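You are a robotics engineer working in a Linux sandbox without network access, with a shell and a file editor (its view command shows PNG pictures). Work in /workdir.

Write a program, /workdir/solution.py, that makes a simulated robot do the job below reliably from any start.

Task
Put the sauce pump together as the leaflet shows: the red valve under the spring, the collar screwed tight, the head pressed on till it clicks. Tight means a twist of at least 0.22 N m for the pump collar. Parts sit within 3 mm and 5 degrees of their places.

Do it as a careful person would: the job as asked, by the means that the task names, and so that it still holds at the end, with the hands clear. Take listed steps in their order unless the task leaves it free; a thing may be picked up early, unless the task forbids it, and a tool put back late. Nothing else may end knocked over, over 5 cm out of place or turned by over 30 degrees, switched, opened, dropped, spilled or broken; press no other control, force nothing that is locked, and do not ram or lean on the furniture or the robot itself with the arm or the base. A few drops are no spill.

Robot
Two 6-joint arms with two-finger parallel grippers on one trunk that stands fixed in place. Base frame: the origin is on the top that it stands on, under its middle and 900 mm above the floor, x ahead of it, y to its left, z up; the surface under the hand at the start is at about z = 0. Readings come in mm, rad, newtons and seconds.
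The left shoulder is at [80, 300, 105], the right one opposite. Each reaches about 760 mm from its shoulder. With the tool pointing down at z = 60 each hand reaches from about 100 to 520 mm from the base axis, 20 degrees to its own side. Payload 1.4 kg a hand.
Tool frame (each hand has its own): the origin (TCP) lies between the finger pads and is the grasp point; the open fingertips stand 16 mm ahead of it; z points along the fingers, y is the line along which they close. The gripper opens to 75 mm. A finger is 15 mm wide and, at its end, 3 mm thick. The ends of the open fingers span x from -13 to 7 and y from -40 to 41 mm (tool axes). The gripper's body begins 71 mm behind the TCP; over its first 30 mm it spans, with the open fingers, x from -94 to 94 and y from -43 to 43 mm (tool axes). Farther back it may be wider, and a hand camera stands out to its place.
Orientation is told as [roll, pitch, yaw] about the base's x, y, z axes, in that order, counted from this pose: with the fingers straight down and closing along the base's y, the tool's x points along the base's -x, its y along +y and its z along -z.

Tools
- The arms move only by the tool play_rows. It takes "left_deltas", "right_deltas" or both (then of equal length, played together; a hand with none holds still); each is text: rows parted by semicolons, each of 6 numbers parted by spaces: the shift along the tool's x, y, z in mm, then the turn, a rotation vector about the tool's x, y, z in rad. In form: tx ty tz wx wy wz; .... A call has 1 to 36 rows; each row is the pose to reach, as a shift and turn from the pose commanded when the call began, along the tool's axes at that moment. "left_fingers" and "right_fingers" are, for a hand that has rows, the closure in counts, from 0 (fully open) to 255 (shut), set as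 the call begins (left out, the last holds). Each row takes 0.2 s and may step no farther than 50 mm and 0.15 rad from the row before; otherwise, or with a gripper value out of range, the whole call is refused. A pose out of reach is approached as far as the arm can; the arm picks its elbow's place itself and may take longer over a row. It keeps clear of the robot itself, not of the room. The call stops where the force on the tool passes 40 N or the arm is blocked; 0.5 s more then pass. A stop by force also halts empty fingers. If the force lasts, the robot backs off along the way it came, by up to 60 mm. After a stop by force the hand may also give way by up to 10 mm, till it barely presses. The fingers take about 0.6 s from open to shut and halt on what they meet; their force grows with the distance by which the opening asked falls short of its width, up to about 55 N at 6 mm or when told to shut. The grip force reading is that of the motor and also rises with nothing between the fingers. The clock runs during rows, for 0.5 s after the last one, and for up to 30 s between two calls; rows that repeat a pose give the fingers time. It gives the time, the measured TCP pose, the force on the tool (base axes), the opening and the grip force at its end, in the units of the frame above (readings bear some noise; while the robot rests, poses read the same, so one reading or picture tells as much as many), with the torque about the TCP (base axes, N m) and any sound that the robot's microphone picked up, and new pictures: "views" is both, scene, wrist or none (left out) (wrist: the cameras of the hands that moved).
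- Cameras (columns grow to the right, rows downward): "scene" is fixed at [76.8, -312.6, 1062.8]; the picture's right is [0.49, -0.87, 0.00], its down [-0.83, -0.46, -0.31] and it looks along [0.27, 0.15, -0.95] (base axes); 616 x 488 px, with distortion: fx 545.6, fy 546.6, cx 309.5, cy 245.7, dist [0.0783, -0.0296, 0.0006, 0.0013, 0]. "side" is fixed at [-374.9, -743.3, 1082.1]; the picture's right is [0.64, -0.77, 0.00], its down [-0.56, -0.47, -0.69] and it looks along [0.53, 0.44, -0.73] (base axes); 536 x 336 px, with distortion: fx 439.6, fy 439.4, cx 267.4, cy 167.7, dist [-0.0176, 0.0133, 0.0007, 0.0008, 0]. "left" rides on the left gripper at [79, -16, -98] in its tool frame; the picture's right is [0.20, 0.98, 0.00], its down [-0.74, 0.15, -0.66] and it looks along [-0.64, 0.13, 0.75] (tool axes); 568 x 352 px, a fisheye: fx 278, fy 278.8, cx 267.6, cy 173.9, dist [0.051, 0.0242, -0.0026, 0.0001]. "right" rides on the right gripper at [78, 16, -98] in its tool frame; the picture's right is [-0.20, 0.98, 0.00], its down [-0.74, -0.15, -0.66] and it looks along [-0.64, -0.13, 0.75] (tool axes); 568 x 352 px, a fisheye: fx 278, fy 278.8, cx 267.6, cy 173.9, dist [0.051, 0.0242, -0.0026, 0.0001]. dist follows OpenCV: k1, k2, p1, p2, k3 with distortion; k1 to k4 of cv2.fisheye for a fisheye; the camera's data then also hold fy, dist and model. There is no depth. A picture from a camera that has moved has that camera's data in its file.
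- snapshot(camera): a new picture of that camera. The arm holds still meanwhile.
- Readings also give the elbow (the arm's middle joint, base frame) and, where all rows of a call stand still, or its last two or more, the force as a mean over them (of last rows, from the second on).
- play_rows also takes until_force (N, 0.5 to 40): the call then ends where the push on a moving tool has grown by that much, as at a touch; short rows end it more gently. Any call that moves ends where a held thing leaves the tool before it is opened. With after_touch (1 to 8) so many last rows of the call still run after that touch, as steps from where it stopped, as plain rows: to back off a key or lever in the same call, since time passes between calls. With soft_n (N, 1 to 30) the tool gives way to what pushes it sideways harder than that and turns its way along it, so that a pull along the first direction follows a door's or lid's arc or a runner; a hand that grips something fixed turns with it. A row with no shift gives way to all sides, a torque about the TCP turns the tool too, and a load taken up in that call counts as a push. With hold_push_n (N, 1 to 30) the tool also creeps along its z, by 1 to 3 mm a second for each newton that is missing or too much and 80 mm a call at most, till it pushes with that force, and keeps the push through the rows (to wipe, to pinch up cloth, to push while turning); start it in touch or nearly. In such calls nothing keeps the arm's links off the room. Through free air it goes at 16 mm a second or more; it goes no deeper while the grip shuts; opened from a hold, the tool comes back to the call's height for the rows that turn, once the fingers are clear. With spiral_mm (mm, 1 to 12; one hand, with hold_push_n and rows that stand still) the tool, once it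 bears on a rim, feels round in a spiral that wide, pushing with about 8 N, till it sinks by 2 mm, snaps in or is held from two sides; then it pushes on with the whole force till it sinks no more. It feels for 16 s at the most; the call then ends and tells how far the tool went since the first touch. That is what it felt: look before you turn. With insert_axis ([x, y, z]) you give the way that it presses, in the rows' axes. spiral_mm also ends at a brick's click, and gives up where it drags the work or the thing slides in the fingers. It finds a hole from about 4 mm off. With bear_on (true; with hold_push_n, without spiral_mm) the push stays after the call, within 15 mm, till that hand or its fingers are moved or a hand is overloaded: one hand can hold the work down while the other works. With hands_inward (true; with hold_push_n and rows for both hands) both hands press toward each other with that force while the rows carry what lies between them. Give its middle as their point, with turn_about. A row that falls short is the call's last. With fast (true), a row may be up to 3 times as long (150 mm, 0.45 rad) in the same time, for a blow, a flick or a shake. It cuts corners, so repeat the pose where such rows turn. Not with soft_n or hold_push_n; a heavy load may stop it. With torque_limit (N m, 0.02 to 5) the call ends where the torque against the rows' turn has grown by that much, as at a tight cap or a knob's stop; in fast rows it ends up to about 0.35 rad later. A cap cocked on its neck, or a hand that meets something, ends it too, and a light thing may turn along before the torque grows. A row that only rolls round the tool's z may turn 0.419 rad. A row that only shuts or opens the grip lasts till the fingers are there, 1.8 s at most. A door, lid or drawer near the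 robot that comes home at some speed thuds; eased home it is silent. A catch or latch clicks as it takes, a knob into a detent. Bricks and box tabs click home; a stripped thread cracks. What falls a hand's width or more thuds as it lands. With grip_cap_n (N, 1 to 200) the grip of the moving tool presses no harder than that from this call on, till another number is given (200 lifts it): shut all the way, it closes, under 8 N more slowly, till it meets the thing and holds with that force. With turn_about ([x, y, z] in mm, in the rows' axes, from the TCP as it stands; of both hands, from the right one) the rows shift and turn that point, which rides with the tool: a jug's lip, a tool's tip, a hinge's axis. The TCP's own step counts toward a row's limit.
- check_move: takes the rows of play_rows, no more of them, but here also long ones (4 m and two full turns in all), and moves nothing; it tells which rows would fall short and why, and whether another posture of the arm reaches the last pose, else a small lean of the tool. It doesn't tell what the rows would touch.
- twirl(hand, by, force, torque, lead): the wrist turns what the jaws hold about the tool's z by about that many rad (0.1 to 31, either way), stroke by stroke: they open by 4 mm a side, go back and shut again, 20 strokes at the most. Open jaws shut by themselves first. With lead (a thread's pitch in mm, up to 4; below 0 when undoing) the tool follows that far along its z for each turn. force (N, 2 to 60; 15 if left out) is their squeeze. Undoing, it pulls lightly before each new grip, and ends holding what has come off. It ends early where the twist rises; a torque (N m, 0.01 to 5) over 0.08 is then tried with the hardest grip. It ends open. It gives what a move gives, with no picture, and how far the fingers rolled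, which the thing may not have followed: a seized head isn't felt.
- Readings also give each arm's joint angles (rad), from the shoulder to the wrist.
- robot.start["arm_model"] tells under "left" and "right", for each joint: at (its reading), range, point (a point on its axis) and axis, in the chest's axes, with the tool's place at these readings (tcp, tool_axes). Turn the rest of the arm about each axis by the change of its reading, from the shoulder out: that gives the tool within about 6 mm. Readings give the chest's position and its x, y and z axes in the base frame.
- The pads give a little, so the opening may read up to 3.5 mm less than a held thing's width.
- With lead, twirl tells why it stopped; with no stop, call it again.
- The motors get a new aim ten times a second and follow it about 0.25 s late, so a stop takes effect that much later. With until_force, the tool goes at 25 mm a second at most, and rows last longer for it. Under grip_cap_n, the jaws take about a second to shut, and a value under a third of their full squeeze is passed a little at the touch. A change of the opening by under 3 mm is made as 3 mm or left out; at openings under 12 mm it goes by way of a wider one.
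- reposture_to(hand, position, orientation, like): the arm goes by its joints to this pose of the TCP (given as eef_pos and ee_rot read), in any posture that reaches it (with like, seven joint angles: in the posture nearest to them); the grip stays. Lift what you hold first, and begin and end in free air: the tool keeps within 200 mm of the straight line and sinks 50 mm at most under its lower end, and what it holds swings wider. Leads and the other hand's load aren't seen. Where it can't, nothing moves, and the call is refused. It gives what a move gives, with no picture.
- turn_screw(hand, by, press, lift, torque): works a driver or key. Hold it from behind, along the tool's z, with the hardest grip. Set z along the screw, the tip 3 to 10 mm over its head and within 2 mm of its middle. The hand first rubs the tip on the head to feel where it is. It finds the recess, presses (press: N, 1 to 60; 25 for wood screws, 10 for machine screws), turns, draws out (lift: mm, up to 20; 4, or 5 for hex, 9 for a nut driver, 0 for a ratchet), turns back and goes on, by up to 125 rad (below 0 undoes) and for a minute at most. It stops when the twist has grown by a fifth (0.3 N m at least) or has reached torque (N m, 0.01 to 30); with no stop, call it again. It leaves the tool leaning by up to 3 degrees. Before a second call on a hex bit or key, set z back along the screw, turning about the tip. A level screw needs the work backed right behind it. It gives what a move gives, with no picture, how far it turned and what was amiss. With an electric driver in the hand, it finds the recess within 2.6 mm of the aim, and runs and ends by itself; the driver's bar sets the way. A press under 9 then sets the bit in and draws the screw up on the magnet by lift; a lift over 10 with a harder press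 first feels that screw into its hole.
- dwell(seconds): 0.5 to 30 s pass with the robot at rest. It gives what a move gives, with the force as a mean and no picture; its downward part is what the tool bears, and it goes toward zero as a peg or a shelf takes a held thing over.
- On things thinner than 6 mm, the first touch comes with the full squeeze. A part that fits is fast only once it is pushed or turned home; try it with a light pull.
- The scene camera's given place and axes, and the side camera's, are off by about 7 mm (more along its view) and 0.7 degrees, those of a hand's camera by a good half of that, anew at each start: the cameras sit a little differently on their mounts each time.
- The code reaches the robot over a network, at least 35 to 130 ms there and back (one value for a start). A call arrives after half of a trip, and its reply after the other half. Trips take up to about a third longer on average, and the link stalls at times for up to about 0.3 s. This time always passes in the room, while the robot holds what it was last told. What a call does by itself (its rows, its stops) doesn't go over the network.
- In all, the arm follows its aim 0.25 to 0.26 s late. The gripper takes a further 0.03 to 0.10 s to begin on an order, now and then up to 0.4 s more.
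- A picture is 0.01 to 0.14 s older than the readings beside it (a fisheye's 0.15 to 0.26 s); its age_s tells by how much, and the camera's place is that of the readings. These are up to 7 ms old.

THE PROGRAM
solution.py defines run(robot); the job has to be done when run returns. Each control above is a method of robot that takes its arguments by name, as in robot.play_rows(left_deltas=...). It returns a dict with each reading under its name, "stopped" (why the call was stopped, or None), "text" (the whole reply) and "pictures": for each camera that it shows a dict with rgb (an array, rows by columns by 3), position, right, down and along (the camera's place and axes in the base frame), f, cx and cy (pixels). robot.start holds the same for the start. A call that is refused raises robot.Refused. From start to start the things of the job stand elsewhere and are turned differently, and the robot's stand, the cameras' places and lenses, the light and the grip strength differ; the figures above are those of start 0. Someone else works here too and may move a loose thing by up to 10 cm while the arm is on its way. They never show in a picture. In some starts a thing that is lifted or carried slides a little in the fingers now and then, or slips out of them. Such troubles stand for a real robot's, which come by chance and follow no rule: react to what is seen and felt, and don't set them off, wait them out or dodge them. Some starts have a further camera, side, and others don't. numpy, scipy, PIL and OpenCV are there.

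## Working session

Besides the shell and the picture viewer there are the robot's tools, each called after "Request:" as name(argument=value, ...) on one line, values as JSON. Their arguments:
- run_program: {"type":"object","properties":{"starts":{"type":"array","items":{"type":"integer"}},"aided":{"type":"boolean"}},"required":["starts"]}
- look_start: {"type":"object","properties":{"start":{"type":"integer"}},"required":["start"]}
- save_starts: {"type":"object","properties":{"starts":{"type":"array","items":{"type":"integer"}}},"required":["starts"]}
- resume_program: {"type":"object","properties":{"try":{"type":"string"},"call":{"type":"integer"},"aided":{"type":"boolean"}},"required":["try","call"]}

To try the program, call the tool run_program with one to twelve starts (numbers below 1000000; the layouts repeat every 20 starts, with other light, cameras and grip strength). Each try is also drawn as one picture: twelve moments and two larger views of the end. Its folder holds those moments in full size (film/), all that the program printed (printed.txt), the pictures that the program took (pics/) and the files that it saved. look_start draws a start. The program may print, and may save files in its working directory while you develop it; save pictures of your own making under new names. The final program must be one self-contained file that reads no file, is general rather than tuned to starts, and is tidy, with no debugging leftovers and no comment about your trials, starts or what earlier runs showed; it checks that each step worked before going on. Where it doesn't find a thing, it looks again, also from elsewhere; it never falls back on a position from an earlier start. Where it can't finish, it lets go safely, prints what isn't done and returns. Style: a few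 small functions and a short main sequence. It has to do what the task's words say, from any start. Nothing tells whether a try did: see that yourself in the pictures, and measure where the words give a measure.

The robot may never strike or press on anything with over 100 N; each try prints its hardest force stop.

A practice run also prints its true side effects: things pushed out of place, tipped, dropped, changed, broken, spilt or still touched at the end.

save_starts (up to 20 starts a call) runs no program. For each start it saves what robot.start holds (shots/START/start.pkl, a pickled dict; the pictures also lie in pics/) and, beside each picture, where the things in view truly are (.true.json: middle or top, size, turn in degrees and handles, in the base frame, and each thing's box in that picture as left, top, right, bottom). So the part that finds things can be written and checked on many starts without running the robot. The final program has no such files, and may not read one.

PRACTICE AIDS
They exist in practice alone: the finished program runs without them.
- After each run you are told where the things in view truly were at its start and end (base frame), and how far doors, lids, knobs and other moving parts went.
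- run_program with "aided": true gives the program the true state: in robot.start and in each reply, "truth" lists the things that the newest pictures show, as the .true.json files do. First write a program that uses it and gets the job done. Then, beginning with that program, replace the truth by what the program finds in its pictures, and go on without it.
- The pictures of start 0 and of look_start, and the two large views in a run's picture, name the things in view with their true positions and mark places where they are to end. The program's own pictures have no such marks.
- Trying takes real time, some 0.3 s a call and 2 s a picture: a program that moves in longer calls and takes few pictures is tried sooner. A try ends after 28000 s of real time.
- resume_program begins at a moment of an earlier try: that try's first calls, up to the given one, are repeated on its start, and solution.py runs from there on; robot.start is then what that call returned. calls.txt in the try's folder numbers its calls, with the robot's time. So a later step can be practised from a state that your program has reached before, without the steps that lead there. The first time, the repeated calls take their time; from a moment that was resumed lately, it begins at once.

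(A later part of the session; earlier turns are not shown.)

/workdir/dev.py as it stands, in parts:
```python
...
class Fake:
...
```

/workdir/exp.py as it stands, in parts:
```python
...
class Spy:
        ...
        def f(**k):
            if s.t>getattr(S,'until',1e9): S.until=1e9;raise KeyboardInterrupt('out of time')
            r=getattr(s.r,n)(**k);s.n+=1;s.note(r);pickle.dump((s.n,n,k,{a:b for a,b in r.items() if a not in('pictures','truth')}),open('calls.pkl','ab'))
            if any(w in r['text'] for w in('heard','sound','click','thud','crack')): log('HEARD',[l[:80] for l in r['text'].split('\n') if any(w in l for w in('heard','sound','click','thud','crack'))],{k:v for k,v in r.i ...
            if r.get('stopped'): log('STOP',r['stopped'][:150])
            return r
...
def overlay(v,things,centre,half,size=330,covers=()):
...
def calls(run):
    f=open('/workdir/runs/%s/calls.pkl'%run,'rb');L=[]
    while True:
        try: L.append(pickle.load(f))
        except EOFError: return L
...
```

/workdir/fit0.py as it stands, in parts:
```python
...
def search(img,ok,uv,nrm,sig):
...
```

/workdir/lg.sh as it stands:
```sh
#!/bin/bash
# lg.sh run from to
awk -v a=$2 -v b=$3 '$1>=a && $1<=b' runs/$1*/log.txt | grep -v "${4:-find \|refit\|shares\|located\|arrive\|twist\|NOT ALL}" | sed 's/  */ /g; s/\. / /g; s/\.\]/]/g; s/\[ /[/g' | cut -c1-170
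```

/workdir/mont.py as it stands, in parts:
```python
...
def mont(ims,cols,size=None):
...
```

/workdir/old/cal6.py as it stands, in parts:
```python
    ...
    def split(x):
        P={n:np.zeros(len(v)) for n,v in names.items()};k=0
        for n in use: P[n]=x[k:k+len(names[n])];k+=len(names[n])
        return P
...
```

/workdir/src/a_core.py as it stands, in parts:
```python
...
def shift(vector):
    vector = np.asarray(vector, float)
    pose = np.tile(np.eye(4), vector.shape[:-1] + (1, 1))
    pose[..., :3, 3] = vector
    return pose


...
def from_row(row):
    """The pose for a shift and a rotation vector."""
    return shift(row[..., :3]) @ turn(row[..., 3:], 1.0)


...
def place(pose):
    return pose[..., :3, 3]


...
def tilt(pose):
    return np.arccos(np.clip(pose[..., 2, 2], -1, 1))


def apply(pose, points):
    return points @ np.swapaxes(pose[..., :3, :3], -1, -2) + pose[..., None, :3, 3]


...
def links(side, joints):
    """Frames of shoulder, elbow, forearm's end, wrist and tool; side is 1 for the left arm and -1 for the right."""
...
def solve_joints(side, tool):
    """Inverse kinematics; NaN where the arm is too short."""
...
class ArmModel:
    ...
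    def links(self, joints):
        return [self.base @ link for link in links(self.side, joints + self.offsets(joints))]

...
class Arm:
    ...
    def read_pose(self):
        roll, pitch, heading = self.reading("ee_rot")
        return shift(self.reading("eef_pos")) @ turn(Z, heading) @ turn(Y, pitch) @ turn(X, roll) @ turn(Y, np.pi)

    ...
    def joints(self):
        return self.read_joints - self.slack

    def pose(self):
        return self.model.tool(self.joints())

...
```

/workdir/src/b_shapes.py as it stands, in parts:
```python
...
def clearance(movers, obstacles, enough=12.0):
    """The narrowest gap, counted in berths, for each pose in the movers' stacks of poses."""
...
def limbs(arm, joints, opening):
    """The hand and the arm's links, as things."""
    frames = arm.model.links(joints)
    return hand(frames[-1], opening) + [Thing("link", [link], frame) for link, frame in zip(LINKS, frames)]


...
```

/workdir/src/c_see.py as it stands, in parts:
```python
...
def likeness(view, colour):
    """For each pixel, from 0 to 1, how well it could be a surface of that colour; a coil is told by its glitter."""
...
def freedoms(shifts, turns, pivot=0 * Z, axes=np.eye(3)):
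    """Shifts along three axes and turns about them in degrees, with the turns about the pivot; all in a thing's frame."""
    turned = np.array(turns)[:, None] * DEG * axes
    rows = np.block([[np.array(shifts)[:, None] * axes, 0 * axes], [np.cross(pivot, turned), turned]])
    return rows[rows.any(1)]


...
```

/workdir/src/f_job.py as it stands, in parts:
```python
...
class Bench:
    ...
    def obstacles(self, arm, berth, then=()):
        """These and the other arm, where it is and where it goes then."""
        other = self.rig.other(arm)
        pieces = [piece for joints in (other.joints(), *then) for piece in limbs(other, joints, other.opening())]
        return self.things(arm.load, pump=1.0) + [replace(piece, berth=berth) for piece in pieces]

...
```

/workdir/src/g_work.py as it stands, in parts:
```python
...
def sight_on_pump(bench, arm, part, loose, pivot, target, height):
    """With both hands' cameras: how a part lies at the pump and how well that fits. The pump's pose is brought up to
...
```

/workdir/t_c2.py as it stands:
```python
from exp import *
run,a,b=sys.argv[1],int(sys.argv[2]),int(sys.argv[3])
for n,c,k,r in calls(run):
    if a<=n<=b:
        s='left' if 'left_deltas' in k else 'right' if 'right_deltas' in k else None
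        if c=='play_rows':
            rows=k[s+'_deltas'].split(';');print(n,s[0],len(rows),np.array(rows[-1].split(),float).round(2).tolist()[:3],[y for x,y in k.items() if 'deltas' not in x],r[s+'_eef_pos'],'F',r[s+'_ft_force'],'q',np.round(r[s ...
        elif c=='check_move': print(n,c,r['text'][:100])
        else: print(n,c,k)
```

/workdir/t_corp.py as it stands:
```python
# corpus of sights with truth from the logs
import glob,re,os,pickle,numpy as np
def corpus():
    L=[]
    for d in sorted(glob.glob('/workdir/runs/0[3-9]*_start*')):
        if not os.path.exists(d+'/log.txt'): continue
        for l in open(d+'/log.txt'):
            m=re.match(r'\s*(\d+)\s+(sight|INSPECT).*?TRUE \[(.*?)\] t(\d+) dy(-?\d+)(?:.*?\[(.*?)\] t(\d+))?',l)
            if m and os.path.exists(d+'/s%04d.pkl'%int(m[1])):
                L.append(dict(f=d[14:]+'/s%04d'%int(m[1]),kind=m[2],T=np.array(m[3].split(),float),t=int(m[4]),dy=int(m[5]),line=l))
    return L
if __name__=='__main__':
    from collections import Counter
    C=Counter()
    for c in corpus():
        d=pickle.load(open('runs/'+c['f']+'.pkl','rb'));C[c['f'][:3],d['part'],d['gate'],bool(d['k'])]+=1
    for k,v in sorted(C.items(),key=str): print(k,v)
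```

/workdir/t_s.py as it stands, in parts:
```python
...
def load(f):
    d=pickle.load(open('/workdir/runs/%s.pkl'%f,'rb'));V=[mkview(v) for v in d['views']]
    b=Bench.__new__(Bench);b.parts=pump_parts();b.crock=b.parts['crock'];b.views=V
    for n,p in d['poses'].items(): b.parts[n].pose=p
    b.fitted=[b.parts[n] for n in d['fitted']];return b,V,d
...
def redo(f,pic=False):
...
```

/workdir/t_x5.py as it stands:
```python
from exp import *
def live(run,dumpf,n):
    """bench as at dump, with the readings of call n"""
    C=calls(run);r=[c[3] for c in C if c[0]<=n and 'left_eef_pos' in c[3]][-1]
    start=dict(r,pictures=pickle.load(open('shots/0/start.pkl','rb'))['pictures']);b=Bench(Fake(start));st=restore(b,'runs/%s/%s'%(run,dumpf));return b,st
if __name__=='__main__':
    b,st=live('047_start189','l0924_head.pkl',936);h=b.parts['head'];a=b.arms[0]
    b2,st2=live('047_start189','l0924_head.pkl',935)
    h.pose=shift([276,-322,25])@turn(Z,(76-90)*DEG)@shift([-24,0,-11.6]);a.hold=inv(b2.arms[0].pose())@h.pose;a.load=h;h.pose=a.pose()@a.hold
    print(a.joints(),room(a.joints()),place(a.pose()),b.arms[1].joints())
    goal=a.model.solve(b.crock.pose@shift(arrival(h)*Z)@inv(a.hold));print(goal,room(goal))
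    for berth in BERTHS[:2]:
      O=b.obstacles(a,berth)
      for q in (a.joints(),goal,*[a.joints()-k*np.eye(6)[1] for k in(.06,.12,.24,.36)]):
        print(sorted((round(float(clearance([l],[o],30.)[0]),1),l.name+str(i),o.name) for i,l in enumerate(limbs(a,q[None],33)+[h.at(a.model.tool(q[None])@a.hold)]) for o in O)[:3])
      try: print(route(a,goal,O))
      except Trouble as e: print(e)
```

```bash
cd /workdir && cat > t_x7.py <<'EOF'
from t_x6 import *
EOF
python - <<'EOF'
from t_x5 import *
def near(b,a,q,op,O,n=4): return sorted((round(float(clearance([l],[o],60.)[0]*o.berth),1),l.name+str(i),o.name) for i,l in enumerate(limbs(a,q[None],op)) for o in O if o.name not in('top','board'))[:n]
for n in (327,329,330,331,332):
    b,st=live('047_start183','l0321_spring.pkl',n);a=b.arms[0];print(n,a.joints(),place(a.pose()).round(),near(b,a,a.joints(),35,b.obstacles(a,1.0),5))
print(b.arms[1].joints(),{n:place(p.pose).round().tolist() for n,p in b.parts.items()})
EOF
python t_c2.py 047_start183 322 334 | cut -c1-250; ls runs/047_start183/ | head -30; ls runs/047_start183/film
```

```text
327 [ 1.07  0.47  1.66  1.14  2.17 -1.26] [342.  69.  74.] [(21.5, 'palm2', 'lid'), (22.5, 'palm2', 'crock'), (28.1, 'finger1', 'spring'), (29.8, 'body3', 'lid'), (31.3, 'finger0', 'spring')]
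329 [ 1.03  0.49  1.77  0.95  2.19 -1.3 ] [356.  77.  41.] [(2.9, 'finger1', 'spring'), (15.6, 'finger0', 'spring'), (19.3, 'palm2', 'crock'), (25.1, 'body3', 'lid'), (26.0, 'palm2', 'lid')]
330 [ 1.02  0.49  1.78  0.9   2.2  -1.31] [363.  76.  39.] [(-3.1, 'finger1', 'spring'), (14.7, 'palm2', 'crock'), (21.6, 'finger0', 'spring'), (22.2, 'body3', 'lid'), (23.2, 'body3', 'crock')]
331 [ 1.02  0.48  1.8   0.86  2.22 -1.31] [366.  76.  39.] [(-4.0, 'finger1', 'spring'), (13.4, 'palm2', 'crock'), (21.8, 'body3', 'lid'), (22.8, 'body3', 'crock'), (23.7, 'finger0', 'spring')]
332 [ 1.02  0.49  1.83  0.82  2.24 -1.3 ] [367.  79.  33.] [(-7.7, 'finger1', 'spring'), (14.5, 'palm2', 'crock'), (22.5, 'finger0', 'spring'), (23.1, 'body3', 'lid'), (24.1, 'body3', 'crock')]
[-1.57 -0.19  1.56  1.35  1.56  0.01] {'crock': [347.0, -123.0, 13.0], 'lid': [347.0, -123.0, 107.0], 'barrel': [347.0, -123.0, 47.0], 'valve': [347.0, -123.0, 137.0], 'spring': [390.0, 121.0, 24.0], 'plunger': [410.0, -245.0, 12.0], 'collar': [210.0, -224.0, 14.0], 'first ring': [438.0, -412.0, 13.0], 'second ring': [214.0, -338.0, 14.0], 'head': [324.0, -366.0, 13.0]}
322 check_move every row is in reach
323 r 24 [522.91, -27.33, -86.09] [0] [420.9, -425.1, 212.5] F [1.8, -0.1, 1.2] q [-0.21, 0.3, 0.0, 1.15, 1.32, 1.77, -0.34] 74.8 
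324 r 22 [348.94, -120.12, -95.92] [0] [61.8, -557.2, 237.4] F [0.6, -1.2, 1.1] q [-1.57, -0.19, 0.0, 1.56, 1.35, 1.57, 0.01] 74.8 
325 check_move every row is in reach
326 l 26 [175.77, -236.97, -48.0] [0] [300.3, 378.4, 209.0] F [-0.2, -0.3, 0.5] q [0.04, -0.12, 0.0, 1.68, 1.41, 1.95, -0.7] 75.1 
327 l 24 [-252.37, -242.13, 6.38] [0] [338.0, 61.6, 77.4] F [-0.6, 2.3, -0.6] q [1.07, 0.47, 0.0, 1.66, 1.14, 2.17, -1.25] 75.1 
328 snapshot {'camera': 'left'}
329 l 5 [-3.75, -4.17, 40.53] [136] [352.2, 70.1, 45.1] F [0.0, -0.8, 3.0] q [1.02, 0.49, 0.0, 1.76, 0.95, 2.18, -1.3] 35.1 
330 l 5 [0.96, -5.42, 17.24] [] [358.8, 68.7, 43.3] F [-3.2, 1.4, 6.0] q [1.02, 0.49, 0.0, 1.78, 0.9, 2.2, -1.31] 35.1 stopped in row 5 (left hand): the arm was blocked (forearm on somethin
331 l 2 [-0.75, -12.33, 14.2] [30] [361.2, 68.7, 43.5] F [-4.1, 0.8, 6.0] q [1.02, 0.48, 0.0, 1.8, 0.87, 2.22, -1.31] 35.1 stopped in row 2 (left hand): the arm was blocked (forearm on somethin
332 l 2 [-2.11, -14.72, 12.65] [30] [362.6, 71.6, 37.8] F [-6.1, -1.1, 11.6] q [1.02, 0.49, 0.0, 1.83, 0.82, 2.24, -1.3] 35.4 
333 l 2 [-0.0, 0.0, 0.0] [] [362.9, 71.6, 37.8] F [-4.6, -0.7, 9.4] q [1.02, 0.49, 0.0, 1.83, 0.82, 2.24, -1.3] 35.1 
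334 l 4 [-0.0, 0.0, 0.0] [85] [362.5, 68.6, 34.9] F [-2.5, 0.0, 5.1] q [1.01, 0.49, 0.0, 1.83, 0.8, 2.22, -1.3] 50.2 
b0067_lid.pkl
b0078_insert.pkl
b0138_barrel.pkl
b0151_insert.pkl
b0209_press.pkl
b0238_valve.pkl
b0250_insert.pkl
b0282_spring.pkl
b0429_insert.pkl
b0526_plunger.pkl
b0540_insert.pkl
b0601_collar.pkl
b0615_insert.pkl
b0651_screw.pkl
b0755_firstring.pkl
b0811_insert.pkl
b0850_secondring.pkl
b0863_insert.pkl
b0928_head.pkl
b0940_insert.pkl
calls.pkl
calls.txt
film
film.png
k0377.pkl
k0601.pkl
k0802.pkl
k0999.pkl
l0321_spring.pkl
l0377_spring.pkl
00_0s.png
01_43s.png
02_98s.png
03_189s.png
04_295s.png
05_458s.png
06_693s.png
07_857s.png
08_1059s.png
09_1306s.png
10_1607s.png
11_1773s.png
```

```bash
cd /workdir && cat > t_x7.py <<'EOF'
from exp import *
import re
P0=pickle.load(open('shots/0/start.pkl','rb'))['pictures']
bad=[];good=[]
for run in sorted(os.path.basename(d) for d in glob.glob('runs/04[5-7]*')):
    C=calls(run);last=None
    for n,c,k,r in C:
        if 'left_eef_pos' in r:
            last=r
            if c=='play_rows':
                h='left' if 'left_deltas' in k else 'right';j=np.array(r[h+'_joint angles']);good.append((SIDES[h],np.delete(j,2)))
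        if c=='check_move' and "robot's body" in r['text']:
            m=re.search(r'(\w+) hand would fall short: row (\d+).*short by ([\d.]+)',r['text']);h,row=m[1],int(m[2])
            a=Rig(Fake(dict(last,pictures=P0))).arms[h]
            R=np.array([x.split() for x in k[h+'_deltas'].split(';')],float);T=a.read_pose()@from_row(R[row-1]);q=solve_joints(a.side,T)
            if not any(abs(q-x[1]).max()<.05 for x in bad): bad.append((a.side,q,float(m[3])))
def seg(P,a,b):
    d=b-a;t=np.clip(((P-a[:,None])*d[:,None]).sum(-1)/(d*d).sum(-1)[:,None],0,1);return norm(P-a[:,None]-t[...,None]*d[:,None],axis=-1).min(1)
def feats(side,q):
    F=links(side,q);out={}
    for nm,S_ in(('palm',PALM),('mot',BODY[0]),('cam',BODY[2]),('back',BODY[3])):
        P=apply(F[-1],S_.skin);o=np.ones((len(q),1))
        out[nm+'-up']=seg(P,place(F[0]),place(F[1]));out[nm+'-base']=seg(P,o*[60,300*side,0],o*[60,300*side,105]);out[nm+'-fore']=seg(P,place(F[1]@shift([-60,0,0])),place(F[2]))
    return out
G=[feats(s,np.array([q for x,q in good if x==s])[::2]) for s in(1,-1)];keys=list(G[0])
print(' '*44,*['%9s'%k for k in keys])
for p in(0,0.2,1,5): print('%44s'%p,*['%9.0f'%np.percentile(np.r_[G[0][k],G[1][k]],p) for k in keys])
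for s,q,m in bad: f=feats(s,q[None]);print('%38s %5.0f'%(q.round(1),m),*['%9.0f'%f[k][0] for k in keys])
EOF
python t_x7.py
```

```text
                                               palm-up palm-base palm-fore    mot-up  mot-base  mot-fore    cam-up  cam-base  cam-fore   back-up back-base back-fore
                                           0        52        67        82        67        86        63        24        71        66        52        71         9
                                         0.2        62        79        97        95       112        71        53        82        84        77        95        15
                                           1        95       114       104       137       156        77        75        99        93       119       136        21
                                           5       151       172       118       195       215        87       105       129       121       173       205        25
       [ 0.2 -0.8  2.4  1.3  1.3 -1.6]     6        62        79       137        92       107       103       106       118       167       108       127        38
       [ 0.8 -0.4  2.3  1.4  2.1  0.1]     3        73        91       129       131       151        95        22        79       123       137       164        30
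       [ 1.4 -0.3  2.7  1.1  2.5 -1.1]    12        62        81       112        79        97        82       108       146       104        70        90        19
       [ 0.7 -0.9  2.4  1.1  1.5 -0.3]    11        84       101       139       133       147       105        23        38       152       138       153        40
```

```bash
cd /workdir && grep "NOT ALLOWED" runs/047*/log.txt | grep -v "robot's body" | sed 's/runs.047_start//; s/.log.txt://; s/  */ /g; s/(1 is at the shoulder)//; s/hand would fall short//' | cut -c1-150 | head -30; grep -c "joint [46]" runs/04[56]*/log.txt | grep -v ":0" | tr '\n' ' '; grep -h TROUBLE runs/047*/log.txt | sed 's/^ *[0-9]* *//' | sort | uniq -c | sort -rn
```

```text
192 88 NOT ALLOWED right right : row 2, 3, 4, 5, 6, 7, 8, 9, 10, 11, 12, 13, 14, 15, 16, 17, 18, 19, 20, 21, 22, 23, 24, 25 (row 2: the arm would meet
runs/045_start143/log.txt:10 runs/045_start144/log.txt:16 runs/045_start146/log.txt:14 runs/045_start147/log.txt:3 runs/045_start148/log.txt:26 runs/045_start149/log.txt:14 runs/045_start150/log.txt:10 runs/045_start152/log.txt:16 runs/045_start153/log.txt:26 runs/045_start156/log.txt:12       7 TROUBLE the other hand cannot watch the pump
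      5 TROUBLE a place is out of the left arm's reach
      4 TROUBLE the spring is not where it was
      3 TROUBLE the fingers did not close on the part as they should
      2 TROUBLE the lid slipped out of the fingers
      2 TROUBLE something is in the fingers' way
      1 TROUBLE the valve is not where it was
      1 TROUBLE the right arm has no free way
      1 TROUBLE the left arm has no free way
      1 TROUBLE the head slipped out of the fingers
      1 TROUBLE the first ring is not where it was
```

```bash
cd /workdir && awk '/MOUNT first/{p=1} /MOUNT second/{p=0} p' runs/047_start183/log.txt | grep -v "refit\|shares\|arrive" | sed 's/  */ /g' | cut -c1-160 | head -12; echo; awk '/MOUNT second/{p=1} /MOUNT head/{p=0} p' runs/047_start188/log.txt | grep -v "refit\|shares\|arrive" | sed 's/  */ /g' | cut -c1-160 | head -14; echo;  awk '/MOUNT valve/{p=1} /MOUNT spring/{p=0} p' runs/047_start196/log.txt | grep -v "refit\|shares\|arrive" | sed 's/  */ /g' | cut -c1-160 | head -12; echo; ./lg.sh 047_start189 385 520 | grep -A30 "MOUNT spring" | head -32
```

```text
 755 MOUNT first ring cpu 133 t 1343 mem 278
 755 BRING
 755 plan first ring True right score 15.40 lean 35 h 13 end t0 [ 438. -413. 18.] t0 y90 err [ 0.5 -1. 0.5] T t0 y86
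 761 TROUBLE the first ring is not where it was
 761 FREE_HANDS
 763 SURVEY
 791 find crock [([346.0, -123.0], 0.3)]
 802 LID 0.42/0.48 [ 1.8 0.9 95.7] t1.0 y0.9 TRUE [ 0. 0. 94.] t0 dy0 stand 63.] t0 y-20 err [3.4 1.4 0.8] T t0 y-19
 802 pump [ 349. -123. 64.] t0 y-19 err [ 3.6 -0.6 2.4] T t0 y-19
 802 find first ring [([442.0, -342.0], 0.53)]
 802 find first ring []
 802 located first ring [ 442. -342. 17.] t0 y90 err [-0.3 1.6 -1. ] T t0 y82

 742 MOUNT second ring cpu 204 t 1419 mem 389
 742 BRING
 742 plan second ring False right score 27.05 lean 75 h 11 end t90 [ 480. -518. 12.] t90 y-176 err [-1.5 -2. 0.4] T t90 y-82
 750 approach right second ring 0.34 [ 0.7 1.2 -0.2]
 752 TROUBLE something is in the fingers' way
 752 FREE_HANDS
 756 SURVEY
 786 find crock [([320.0, -242.0], 0.24), ([484.0, 155.0], 0.15), ([166.0, 121.0], 0.06)]
 795 LID 0.48/0.55 [-1.3 -0.6 94.9] t1.4 y2.8 TRUE [ 0. 0. 94.] t0 dy0 stand 4.] t0 y163 err [ 0.5 -0.2 2. ] T t0 y165
 795 pump [ 320. -242. 65.] t0 y165 err [ 0.8 -1.6 2.9] T t0 y165
 795 find second ring [([481.0, -517.0], 0.25)]
 795 find second ring []
 803 find second ring [([474.0, -517.0], 0.38)]
 803 find second ring []

 239 MOUNT valve cpu 78 t 463 mem 289
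 239 BRING
 239 plan valve True right score 14.45 lean 35 h 17 end t0 [344. 61. 22.] t0 y90 err [-0.5 -0.6 1.8] T t0 y-167
 246 TROUBLE the valve is not where it was
 246 FREE_HANDS
 248 SURVEY
 278 find crock [([318.0, -237.0], 0.29), ([149.0, 74.0], 0.04)]
 286 LID 0.49/0.51 [-0.1 1.8 96.6] t1.6 y-2.5 TRUE [ 0. -1. 94.] t0 dy0 stand 3.] t0 y-50 err [-0.4 -1.4 1.4] T t0 y-53
 286 pump [ 315. -239. 66.] t0 y-53 err [ 0.9 -2.7 4. ] T t0 y-53
 286 find valve [([382.0, -27.0], 0.55)]
 286 find valve []
 286 located valve [382. -27. 21.] t0 y90 err [-0.5 -0.3 1. ] T t0 y-166
```

```bash
cd /workdir && cat t_s.py; ls runs/04[67]*/s*.pkl | wc -l; awk '/MOUNT spring/{p=1} /MOUNT plunger/{p=0} p' runs/047_start189/log.txt | grep -v "refit\|shares\|arrive" | sed 's/  */ /g' | cut -c1-160 | tail -16
```

```text
# replay saved sights: python t_s.py eval [filter] | python t_s.py run n n ...
from exp import *
from t_corp import corpus
def load(f):
    d=pickle.load(open('/workdir/runs/%s.pkl'%f,'rb'));V=[mkview(v) for v in d['views']]
    b=Bench.__new__(Bench);b.parts=pump_parts();b.crock=b.parts['crock'];b.views=V
    for n,p in d['poses'].items(): b.parts[n].pose=p
    b.fitted=[b.parts[n] for n in d['fitted']];return b,V,d
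hook(dev,'fit_pair',lambda r,V,*a,**k:S.R.append(r))
def redo(f,pic=False):
    b,V,d=load(f);part=b.parts[d['part']];tool=V[0].hands[V[0].camera][0];held=d['gate'] is not None;S.R=[]
    arm=type('A',(),dict(name=0,hold=d['hold'],load=part if held else None,pose=lambda s:tool))()
    dev.both_views=lambda *a:list(V);dev.watch=lambda *a:0;ok=''
    try: dev.sight(b,arm,part.gates[d['gate']],**d['k']) if held else dev.inspect(b,arm,part)
    except Trouble as e: ok=str(e)
    im=None
    if pic:
        t=b.parts[part.gates[d['gate']].target] if held else b.parts[part.gates[-1].target];m,_,cov=landmark(b,t);cov=[c for c in cov if c is not part]
        c=place(t.pose@shift(part.gates[d['gate']].other*Z))+5*Z if held else place(part.pose@shift(part.length*Z/2))
        V[1].move_to(S.cam)
        im=mont([overlay(v,[part,m],c,80 if part.name=='lid' else 46 if held else 70,300,cov) for v in V],2)
    return b,part,d,ok,im
_mv=View.move_to
def mv(v,p): S.cam=v.pose;_mv(v,p)
View.move_to=mv
def one(c):
    t0=time.process_time()
    try: b,p,d,ok,_=redo(c['f'])
    except IndexError: return None
    L=inv(b.crock.pose)@p.pose;e=centre(p)-place(b.crock.pose)-[0,0,p.length/2]-c['T']
    if p.name=='head': e-=24*p.pose[:3,0]
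    m=re.search(r'at \[(.*?)\] t([\d.]+)',c['line'])
    return dict(c,part=p.name,gate=d['gate'],ent=bool(d['k']),e=e,tilt=tilt(p.pose)/DEG,ok=ok,sc=[[round(float(s),2) for _,s in r] for r in S.R],cpu=time.process_time()-t0,old=m and float(m[2]))
import re
if __name__=='__main__':
    if sys.argv[1]=='eval':
        from multiprocessing import Pool
        C=[c for c in corpus() if re.search(sys.argv[2],c['f'])];N=sys.argv[3].split(',') if len(sys.argv)>3 else None
        def keep(c):
            d=pickle.load(open('runs/'+c['f']+'.pkl','rb'));return (N is None or d['part'].split()[-1] in N) and (d['gate'] is None)==('INSP' in os.environ)
        R=[r for r in Pool(2).map(one,[c for c in C if keep(c)],4) if r];pickle.dump(R,open('v/eval.pkl','wb'))
        for k in sorted({(r['part'],r['gate'],r['ent']) for r in R},key=str):
            Q=[r for r in R if (r['part'],r['gate'],r['ent'])==k];E=np.array([r['e'] for r in Q]);xy=norm(E[:,:2],axis=1);dt=np.array([r['tilt']-r['t'] for r in Q])
            print(k,len(Q),'xy med %.1f p90 %.1f max %.1f | z mean %.1f sd %.1f | tilt med %.1f max %.1f | trouble %d wide %d cpu %.1f'%(np.median(xy),np.quantile(xy,.9),xy.max(),E[:,2].mean(),E[:,2].std(),np.median(abs(dt)),abs(dt).max(),sum(bool(r['ok']) for r in Q),sum(len(r['sc'])>1 for r in Q),np.mean([r['cpu'] for r in Q])))
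    else:
        I=[]
        for n in sys.argv[2:]:
            f=n if '/' in n else sys.argv[1]+'/s%04d'%int(n);b,p,d,ok,im=redo(f,True);I.append(im);print(f,p.name,[[round(float(s),2) for _,s in r] for r in S.R],ok)
        cv2.imwrite('v/a.jpg',mont(I,2))
1075
 347 lower f15 left 11.2 maxF 17 [-0.5 -1. -0.7] off [-0.2 1.5]
 349 sight barrel 0.52/0.54 at [-0.7 0.6 0.7] t0.8 dp [-1.1 -0.3 -0.4] dt [-1.1 1.1 0.1] TRUE [ -1. 0. 130.] t1 dy-29 L [ 1. 0. 94.] t0 dy0
 359 lower f29 left 0.2 maxF 23 [2.1 0.4 1.3] off [11.1 3.7]
 361 sight barrel 0.28/0.54 0.32/0.54 at [ 8.1 2.2 -10. ] t2.2 dp [-1.5 -0.9 -0.3] dt [ 1. 0. -0.2] TRUE [ 4. 2. 121.] t12 dy-26 L [ 1. 0. 94.] t0 dy0
 361 ENTER True
 369 lower f29 left 19.3 maxF 31 [-1.4 -0.8 5.7] off [ 1.1 -0.2]
 372 wiggle (2.5, 14.5) [-1. 0.1 -0.1] [-1.5 -0.6 2.9]
 380 lower f29 left 18.2 maxF 32 [-2.6 -2.4 5.1] off [0.9 0.5]
 382 wiggle (2.5, 14.5) [-0.5 -0.3 -1. ] [-3.3 -1.5 4.2]
 390 lower f29 left 16.7 maxF 30 [-1.5 -1.7 3.5] off [1.4 0.4]
 392 PUSH_AGAIN
 398 approach right spring 0.48 [3.2 0.9 3.5]
 402 closed 18.90 20.00
 413 lower f29 left 13.1 maxF 32 [-0.7 -0.2 4.3] off [2.6 2.9]
 416 wiggle (2.5, 14.5) [ 0.2 0.8 -1.4] [-1.3 -1. 4.4]
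 426 lower f29 left 8.3 maxF 30 [-2.7 -3.3 11.2] off [3.1 3.5]
```

```bash
cd /workdir && cat t_corp.py | head -20; cat > t_sp.py <<'EOF'
from t_s import *
import t_s
from multiprocessing import Pool
def variant(sh,tu,piv=None):
    def sight(bench, arm, gate, entered=False):
        part, pivot = arm.load, place(inv(arm.hold) @ shift(PINCH))[2] * Z
        loose = freedoms(sh, tu, pivot, arm.hold[:3, :3])
        pose, score = sight_on_pump(bench, arm, part, loose, pivot, bench.parts[gate.target], gate.other)
        if score > 0.2: part.pose, arm.hold = pose, inv(arm.pose()) @ pose
    return sight
C=[c for c in corpus() if re.search('^04[5-7]',c['f'])]
C=[c for c in C if (lambda d:d['part']=='spring' and d['gate'] is not None)(pickle.load(open('runs/'+c['f']+'.pkl','rb')))]
for c in C: c['t']=min(c['t'],180-c['t'])
C=[c for k,c in enumerate(C) if c['t']>=3 or k%4==0];print(len(C))
for sh,tu in eval(sys.argv[1]):
    dev.sight=variant(sh,tu)
    with Pool(2) as P: R=[r for r in P.map(one,C,4) if r]
    for r in R: r['tilt']=min(r['tilt'],180-r['tilt'])
    out=[]
    for lo,hi in((0,2),(3,4),(5,8),(9,90)):
        Q=[r for r in R if lo<=r['t']<=hi];dt=np.array([r['tilt']-r['t'] for r in Q]);xy=norm(np.array([r['e'] for r in Q])[:,:2],axis=1)
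        out.append('t%d-%d n%d dt %.1f±%.1f xy %.1f'%(lo,hi,len(Q),dt.mean(),dt.std(),np.sqrt((xy**2).mean())))
    print(sh,tu,' | '.join(out),flush=True)
EOF
time python t_sp.py "[((1.5,.4,1.5),(.8,2,.8)),((1,.4,1.5),(.8,5,.8)),((.5,.4,1),(.8,8,.8))]"
```

```text
# corpus of sights with truth from the logs
import glob,re,os,pickle,numpy as np
def corpus():
    L=[]
    for d in sorted(glob.glob('/workdir/runs/0[3-9]*_start*')):
        if not os.path.exists(d+'/log.txt'): continue
        for l in open(d+'/log.txt'):
            m=re.match(r'\s*(\d+)\s+(sight|INSPECT).*?TRUE \[(.*?)\] t(\d+) dy(-?\d+)(?:.*?\[(.*?)\] t(\d+))?',l)
            if m and os.path.exists(d+'/s%04d.pkl'%int(m[1])):
                L.append(dict(f=d[14:]+'/s%04d'%int(m[1]),kind=m[2],T=np.array(m[3].split(),float),t=int(m[4]),dy=int(m[5]),line=l))
    return L
if __name__=='__main__':
    from collections import Counter
    C=Counter()
    for c in corpus():
        d=pickle.load(open('runs/'+c['f']+'.pkl','rb'));C[c['f'][:3],d['part'],d['gate'],bool(d['k'])]+=1
    for k,v in sorted(C.items(),key=str): print(k,v)
118
(1.5, 0.4, 1.5) (0.8, 2, 0.8) t0-2 n36 dt -0.3±1.0 xy 2.7 | t3-4 n53 dt -2.2±0.9 xy 2.3 | t5-8 n24 dt -4.4±1.9 xy 1.5 | t9-90 n5 dt -13.2±4.0 xy 1.9
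(1, 0.4, 1.5) (0.8, 5, 0.8) t0-2 n36 dt 0.4±1.4 xy 2.8 | t3-4 n53 dt -1.8±1.1 xy 2.3 | t5-8 n24 dt -3.2±2.7 xy 1.4 | t9-90 n5 dt -12.2±3.5 xy 1.8
(0.5, 0.4, 1) (0.8, 8, 0.8) t0-2 n36 dt 1.1±2.0 xy 2.7 | t3-4 n53 dt -1.7±1.2 xy 2.3 | t5-8 n24 dt -2.9±2.8 xy 1.4 | t9-90 n5 dt -10.0±3.7 xy 1.7
real	1m44.381s
user	3m19.891s
sys	0m1.951s
```

```bash
cd /workdir && cat > t_sp2.py <<'EOF'
from t_s import *
C=[c for c in corpus() if re.search('^04[67]',c['f'])]
C=[c for c in C if (lambda d:d['part']=='spring' and d['gate'] is not None)(pickle.load(open('runs/'+c['f']+'.pkl','rb')))]
C=[c for c in C if 4<=min(c['t'],180-c['t'])];seen={};I=[]
for c in C: seen.setdefault(c['f'][:12],[]).append(c)
for k,L in seen.items():
  for c in L[len(L)//2:][:1]:
    b,p,d,ok,im=redo(c['f'],True);v=b.views[1];cen=place(p.pose@shift(18*Z))
    a=overlay(v,[p],cen,36,240,[])
    v2=copy.copy(v);v2.picture=dict(v.picture,rgb=np.repeat((likeness(v,'coil')*255).astype(np.uint8)[...,None],3,2))
    cv2.putText(a,'%s T%d e%.0f'%(c['f'][9:],min(c['t'],180-c['t']),tilt(p.pose)/DEG),(2,12),0,.45,(255,255,0))
    I+=[a,overlay(v2,[p],cen,36,240,[])]
cv2.imwrite('v/x.jpg',mont(I[:18],6))
EOF
python t_sp2.py
```

```text
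(no output)
```

View /workdir/v/x.jpg

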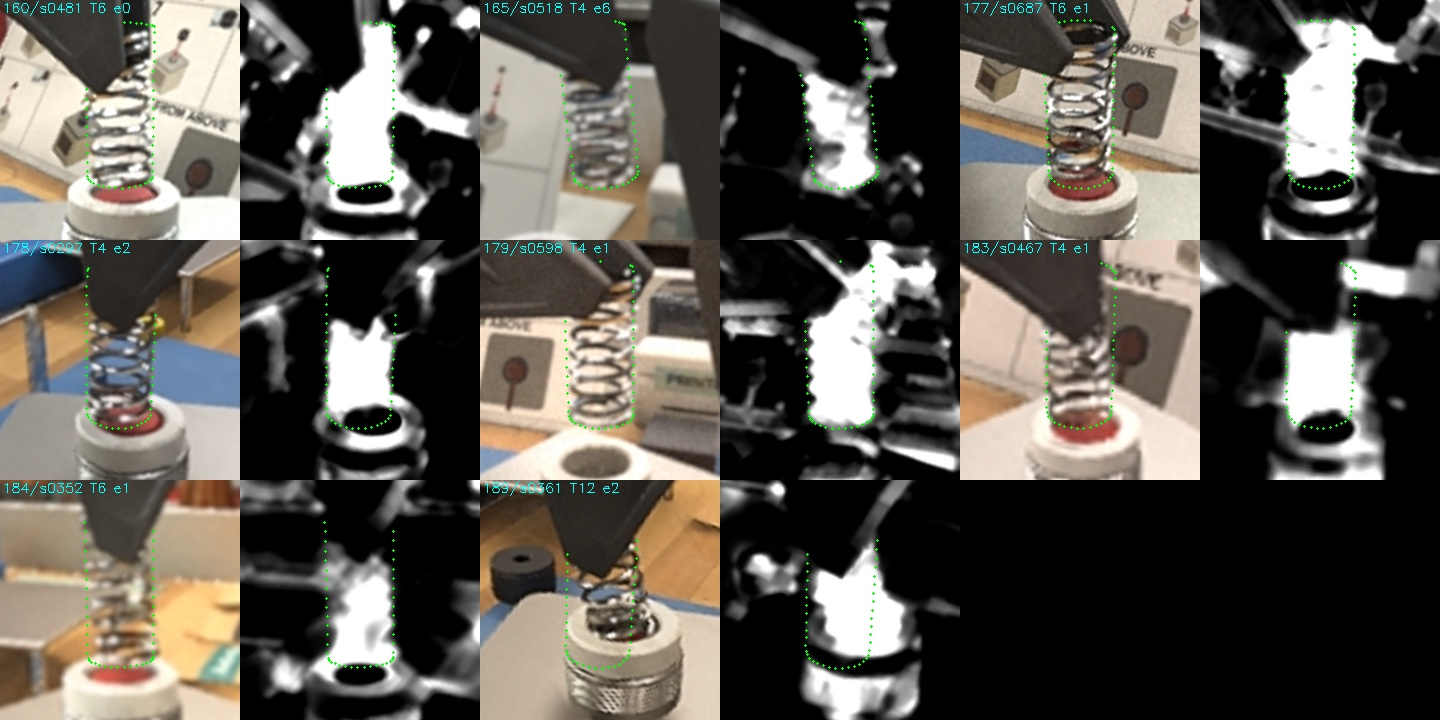

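```bash
cd /workdir && sed -i 's/v=b.views\[1\];cen/v=b.views[0];cen/' t_sp2.py && python t_sp2.py
```

```text
(no output)
```

View /workdir/v/x.jpg

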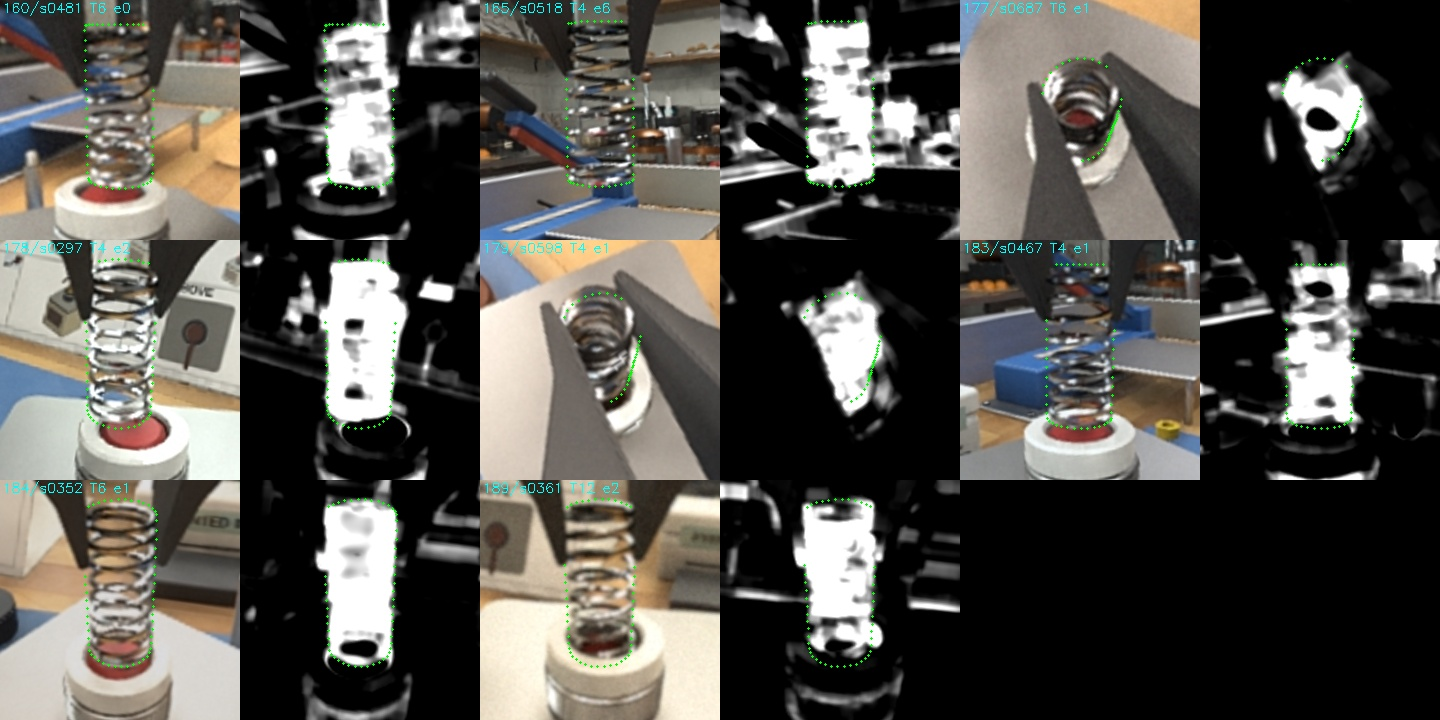

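```bash
cd /workdir && python t_c2.py 047_start184 353 365 | cut -c1-130; echo; python t_c2.py 047_start189 350 359 | cut -c1-130; echo; grep -n "lower f25" runs/047_start187/log.txt | head -1 | cut -c1-100; grep  "lower f15" runs/046_start165/log.txt | head -2 | cut -c1-100
```

```text
353 r 10 [1.69, 0.09, 6.16] [30] [272.8, -212.3, 186.8] F [-1.6, -1.7, 6.6] q [0.38, -0.34, 0.0, 1.86, 1.21, 1.56, 0.04] 18.7 
354 r 2 [0.88, -0.41, -0.03] [] [272.6, -212.1, 186.7] F [-0.7, -0.1, 7.7] q [0.38, -0.34, 0.0, 1.87, 1.2, 1.57, 0.04] 18.7 
355 r 2 [7.04, -0.22, 0.3] [] [274.6, -212.1, 185.7] F [-3.3, -1.4, 9.3] q [0.38, -0.33, 0.0, 1.87, 1.2, 1.57, 0.04] 18.7 
356 r 2 [3.6, -0.17, 1.69] [] [275.7, -212.0, 184.2] F [-1.0, -0.8, 12.4] q [0.38, -0.34, 0.0, 1.88, 1.18, 1.57, 0.04] 18.4 
357 r 2 [1.45, -0.12, 1.69] [] [277.3, -211.8, 183.1] F [-1.1, -0.6, 13.8] q [0.38, -0.34, 0.0, 1.88, 1.17, 1.57, 0.04] 18.4 
358 r 2 [1.5, -0.09, 1.11] [] [278.5, -210.7, 182.3] F [-0.1, -0.5, 13.7] q [0.38, -0.35, 0.0, 1.9, 1.16, 1.57, 0.04] 18.4 
359 r 2 [1.93, -0.1, 0.92] [] [280.4, -211.2, 181.4] F [0.7, 0.0, 13.0] q [0.38, -0.35, 0.0, 1.9, 1.14, 1.57, 0.04] 18.0 
360 r 2 [2.29, -0.06, 1.03] [] [280.4, -210.4, 180.3] F [0.8, -0.4, 11.4] q [0.38, -0.35, 0.0, 1.91, 1.14, 1.57, 0.04] 18.0 
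361 r 2 [3.07, -0.09, 1.5] [] [280.6, -210.8, 179.2] F [-0.1, -0.4, 14.1] q [0.38, -0.35, 0.0, 1.91, 1.13, 1.57, 0.04] 18.0 
362 r 2 [1.21, -0.09, 1.45] [] [280.8, -210.5, 177.6] F [1.2, 0.4, 13.3] q [0.38, -0.35, 0.0, 1.92, 1.13, 1.58, 0.04] 18.0 
363 r 2 [-0.68, -0.1, 2.99] [] [281.2, -211.6, 176.5] F [-2.1, -0.3, 19.3] q [0.37, -0.37, 0.0, 1.94, 1.1, 1.57, 0.04] 18.0 
364 r 3 [-27.14, -1.02, -4.21] [] [282.6, -210.5, 179.8] F [-2.9, 0.0, 3.2] q [0.37, -0.38, 0.0, 1.94, 1.1, 1.57, 0.04] 18.0 
365 r 2 [-3.03, 0.17, -2.18] [] [282.8, -210.7, 180.6] F [-1.2, 0.0, -1.3] q [0.37, -0.38, 0.0, 1.94, 1.1, 1.57, 0.04] 18.0 

350 r 2 [0.32, -1.49, 1.96] [] [272.0, -125.0, 190.1] F [-0.1, -1.8, 6.2] q [0.7, -0.2, 0.0, 1.76, 1.14, 1.66, 0.31] 18.7 
351 r 2 [8.9, -2.09, 1.99] [] [271.8, -125.3, 189.2] F [-1.8, -2.0, 12.2] q [0.69, -0.2, 0.0, 1.77, 1.14, 1.66, 0.31] 18.7 
352 r 2 [7.01, -1.53, 3.04] [] [272.0, -124.7, 186.5] F [-1.0, -2.4, 16.0] q [0.7, -0.2, 0.0, 1.78, 1.14, 1.66, 0.31] 18.7 
353 r 2 [4.54, -0.82, 3.64] [] [271.9, -125.7, 184.1] F [-2.6, -1.7, 22.6] q [0.69, -0.2, 0.0, 1.79, 1.13, 1.66, 0.31] 18.7 
354 r 2 [1.35, -0.05, 2.74] [] [274.9, -123.5, 181.7] F [-0.7, -2.2, 21.6] q [0.7, -0.2, 0.0, 1.8, 1.1, 1.67, 0.31] 18.7 
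355 r 2 [-1.31, 0.64, 2.68] [] [278.6, -121.9, 179.5] F [-0.1, -1.4, 16.2] q [0.7, -0.22, 0.0, 1.83, 1.06, 1.68, 0.32] 18.7 
356 r 2 [0.41, 0.24, 1.41] [] [278.9, -122.0, 177.1] F [-0.2, -2.0, 15.3] q [0.7, -0.22, 0.0, 1.84, 1.05, 1.68, 0.32] 18.7 
357 r 2 [0.64, 0.01, 2.04] [] [279.2, -122.5, 175.4] F [-0.2, -0.8, 17.9] q [0.7, -0.22, 0.0, 1.85, 1.04, 1.68, 0.32] 18.7 
358 r 3 [-24.48, 2.98, -4.55] [] [280.4, -121.9, 179.0] F [-2.2, -3.1, 5.6] q [0.7, -0.23, 0.0, 1.84, 1.04, 1.69, 0.32] 18.7 
359 r 2 [-2.95, 0.04, -2.53] [] [280.5, -121.6, 179.5] F [2.1, 0.4, 1.3] q [0.7, -0.23, 0.0, 1.84, 1.04, 1.69, 0.32] 18.7 

114: 351     lower f25 left 13.9 maxF 29 [-1.2 -2.8 -3.5] off [ 3.1 12.3]
 357     lower f15 left 4.5 maxF 12 [-2.3  2.6 -4.1] off [-0.   1.2]
 516     lower f15 left 37.5 maxF 17 [-1.3  4.2 -1.8] off [  8.9 -20.1]
```

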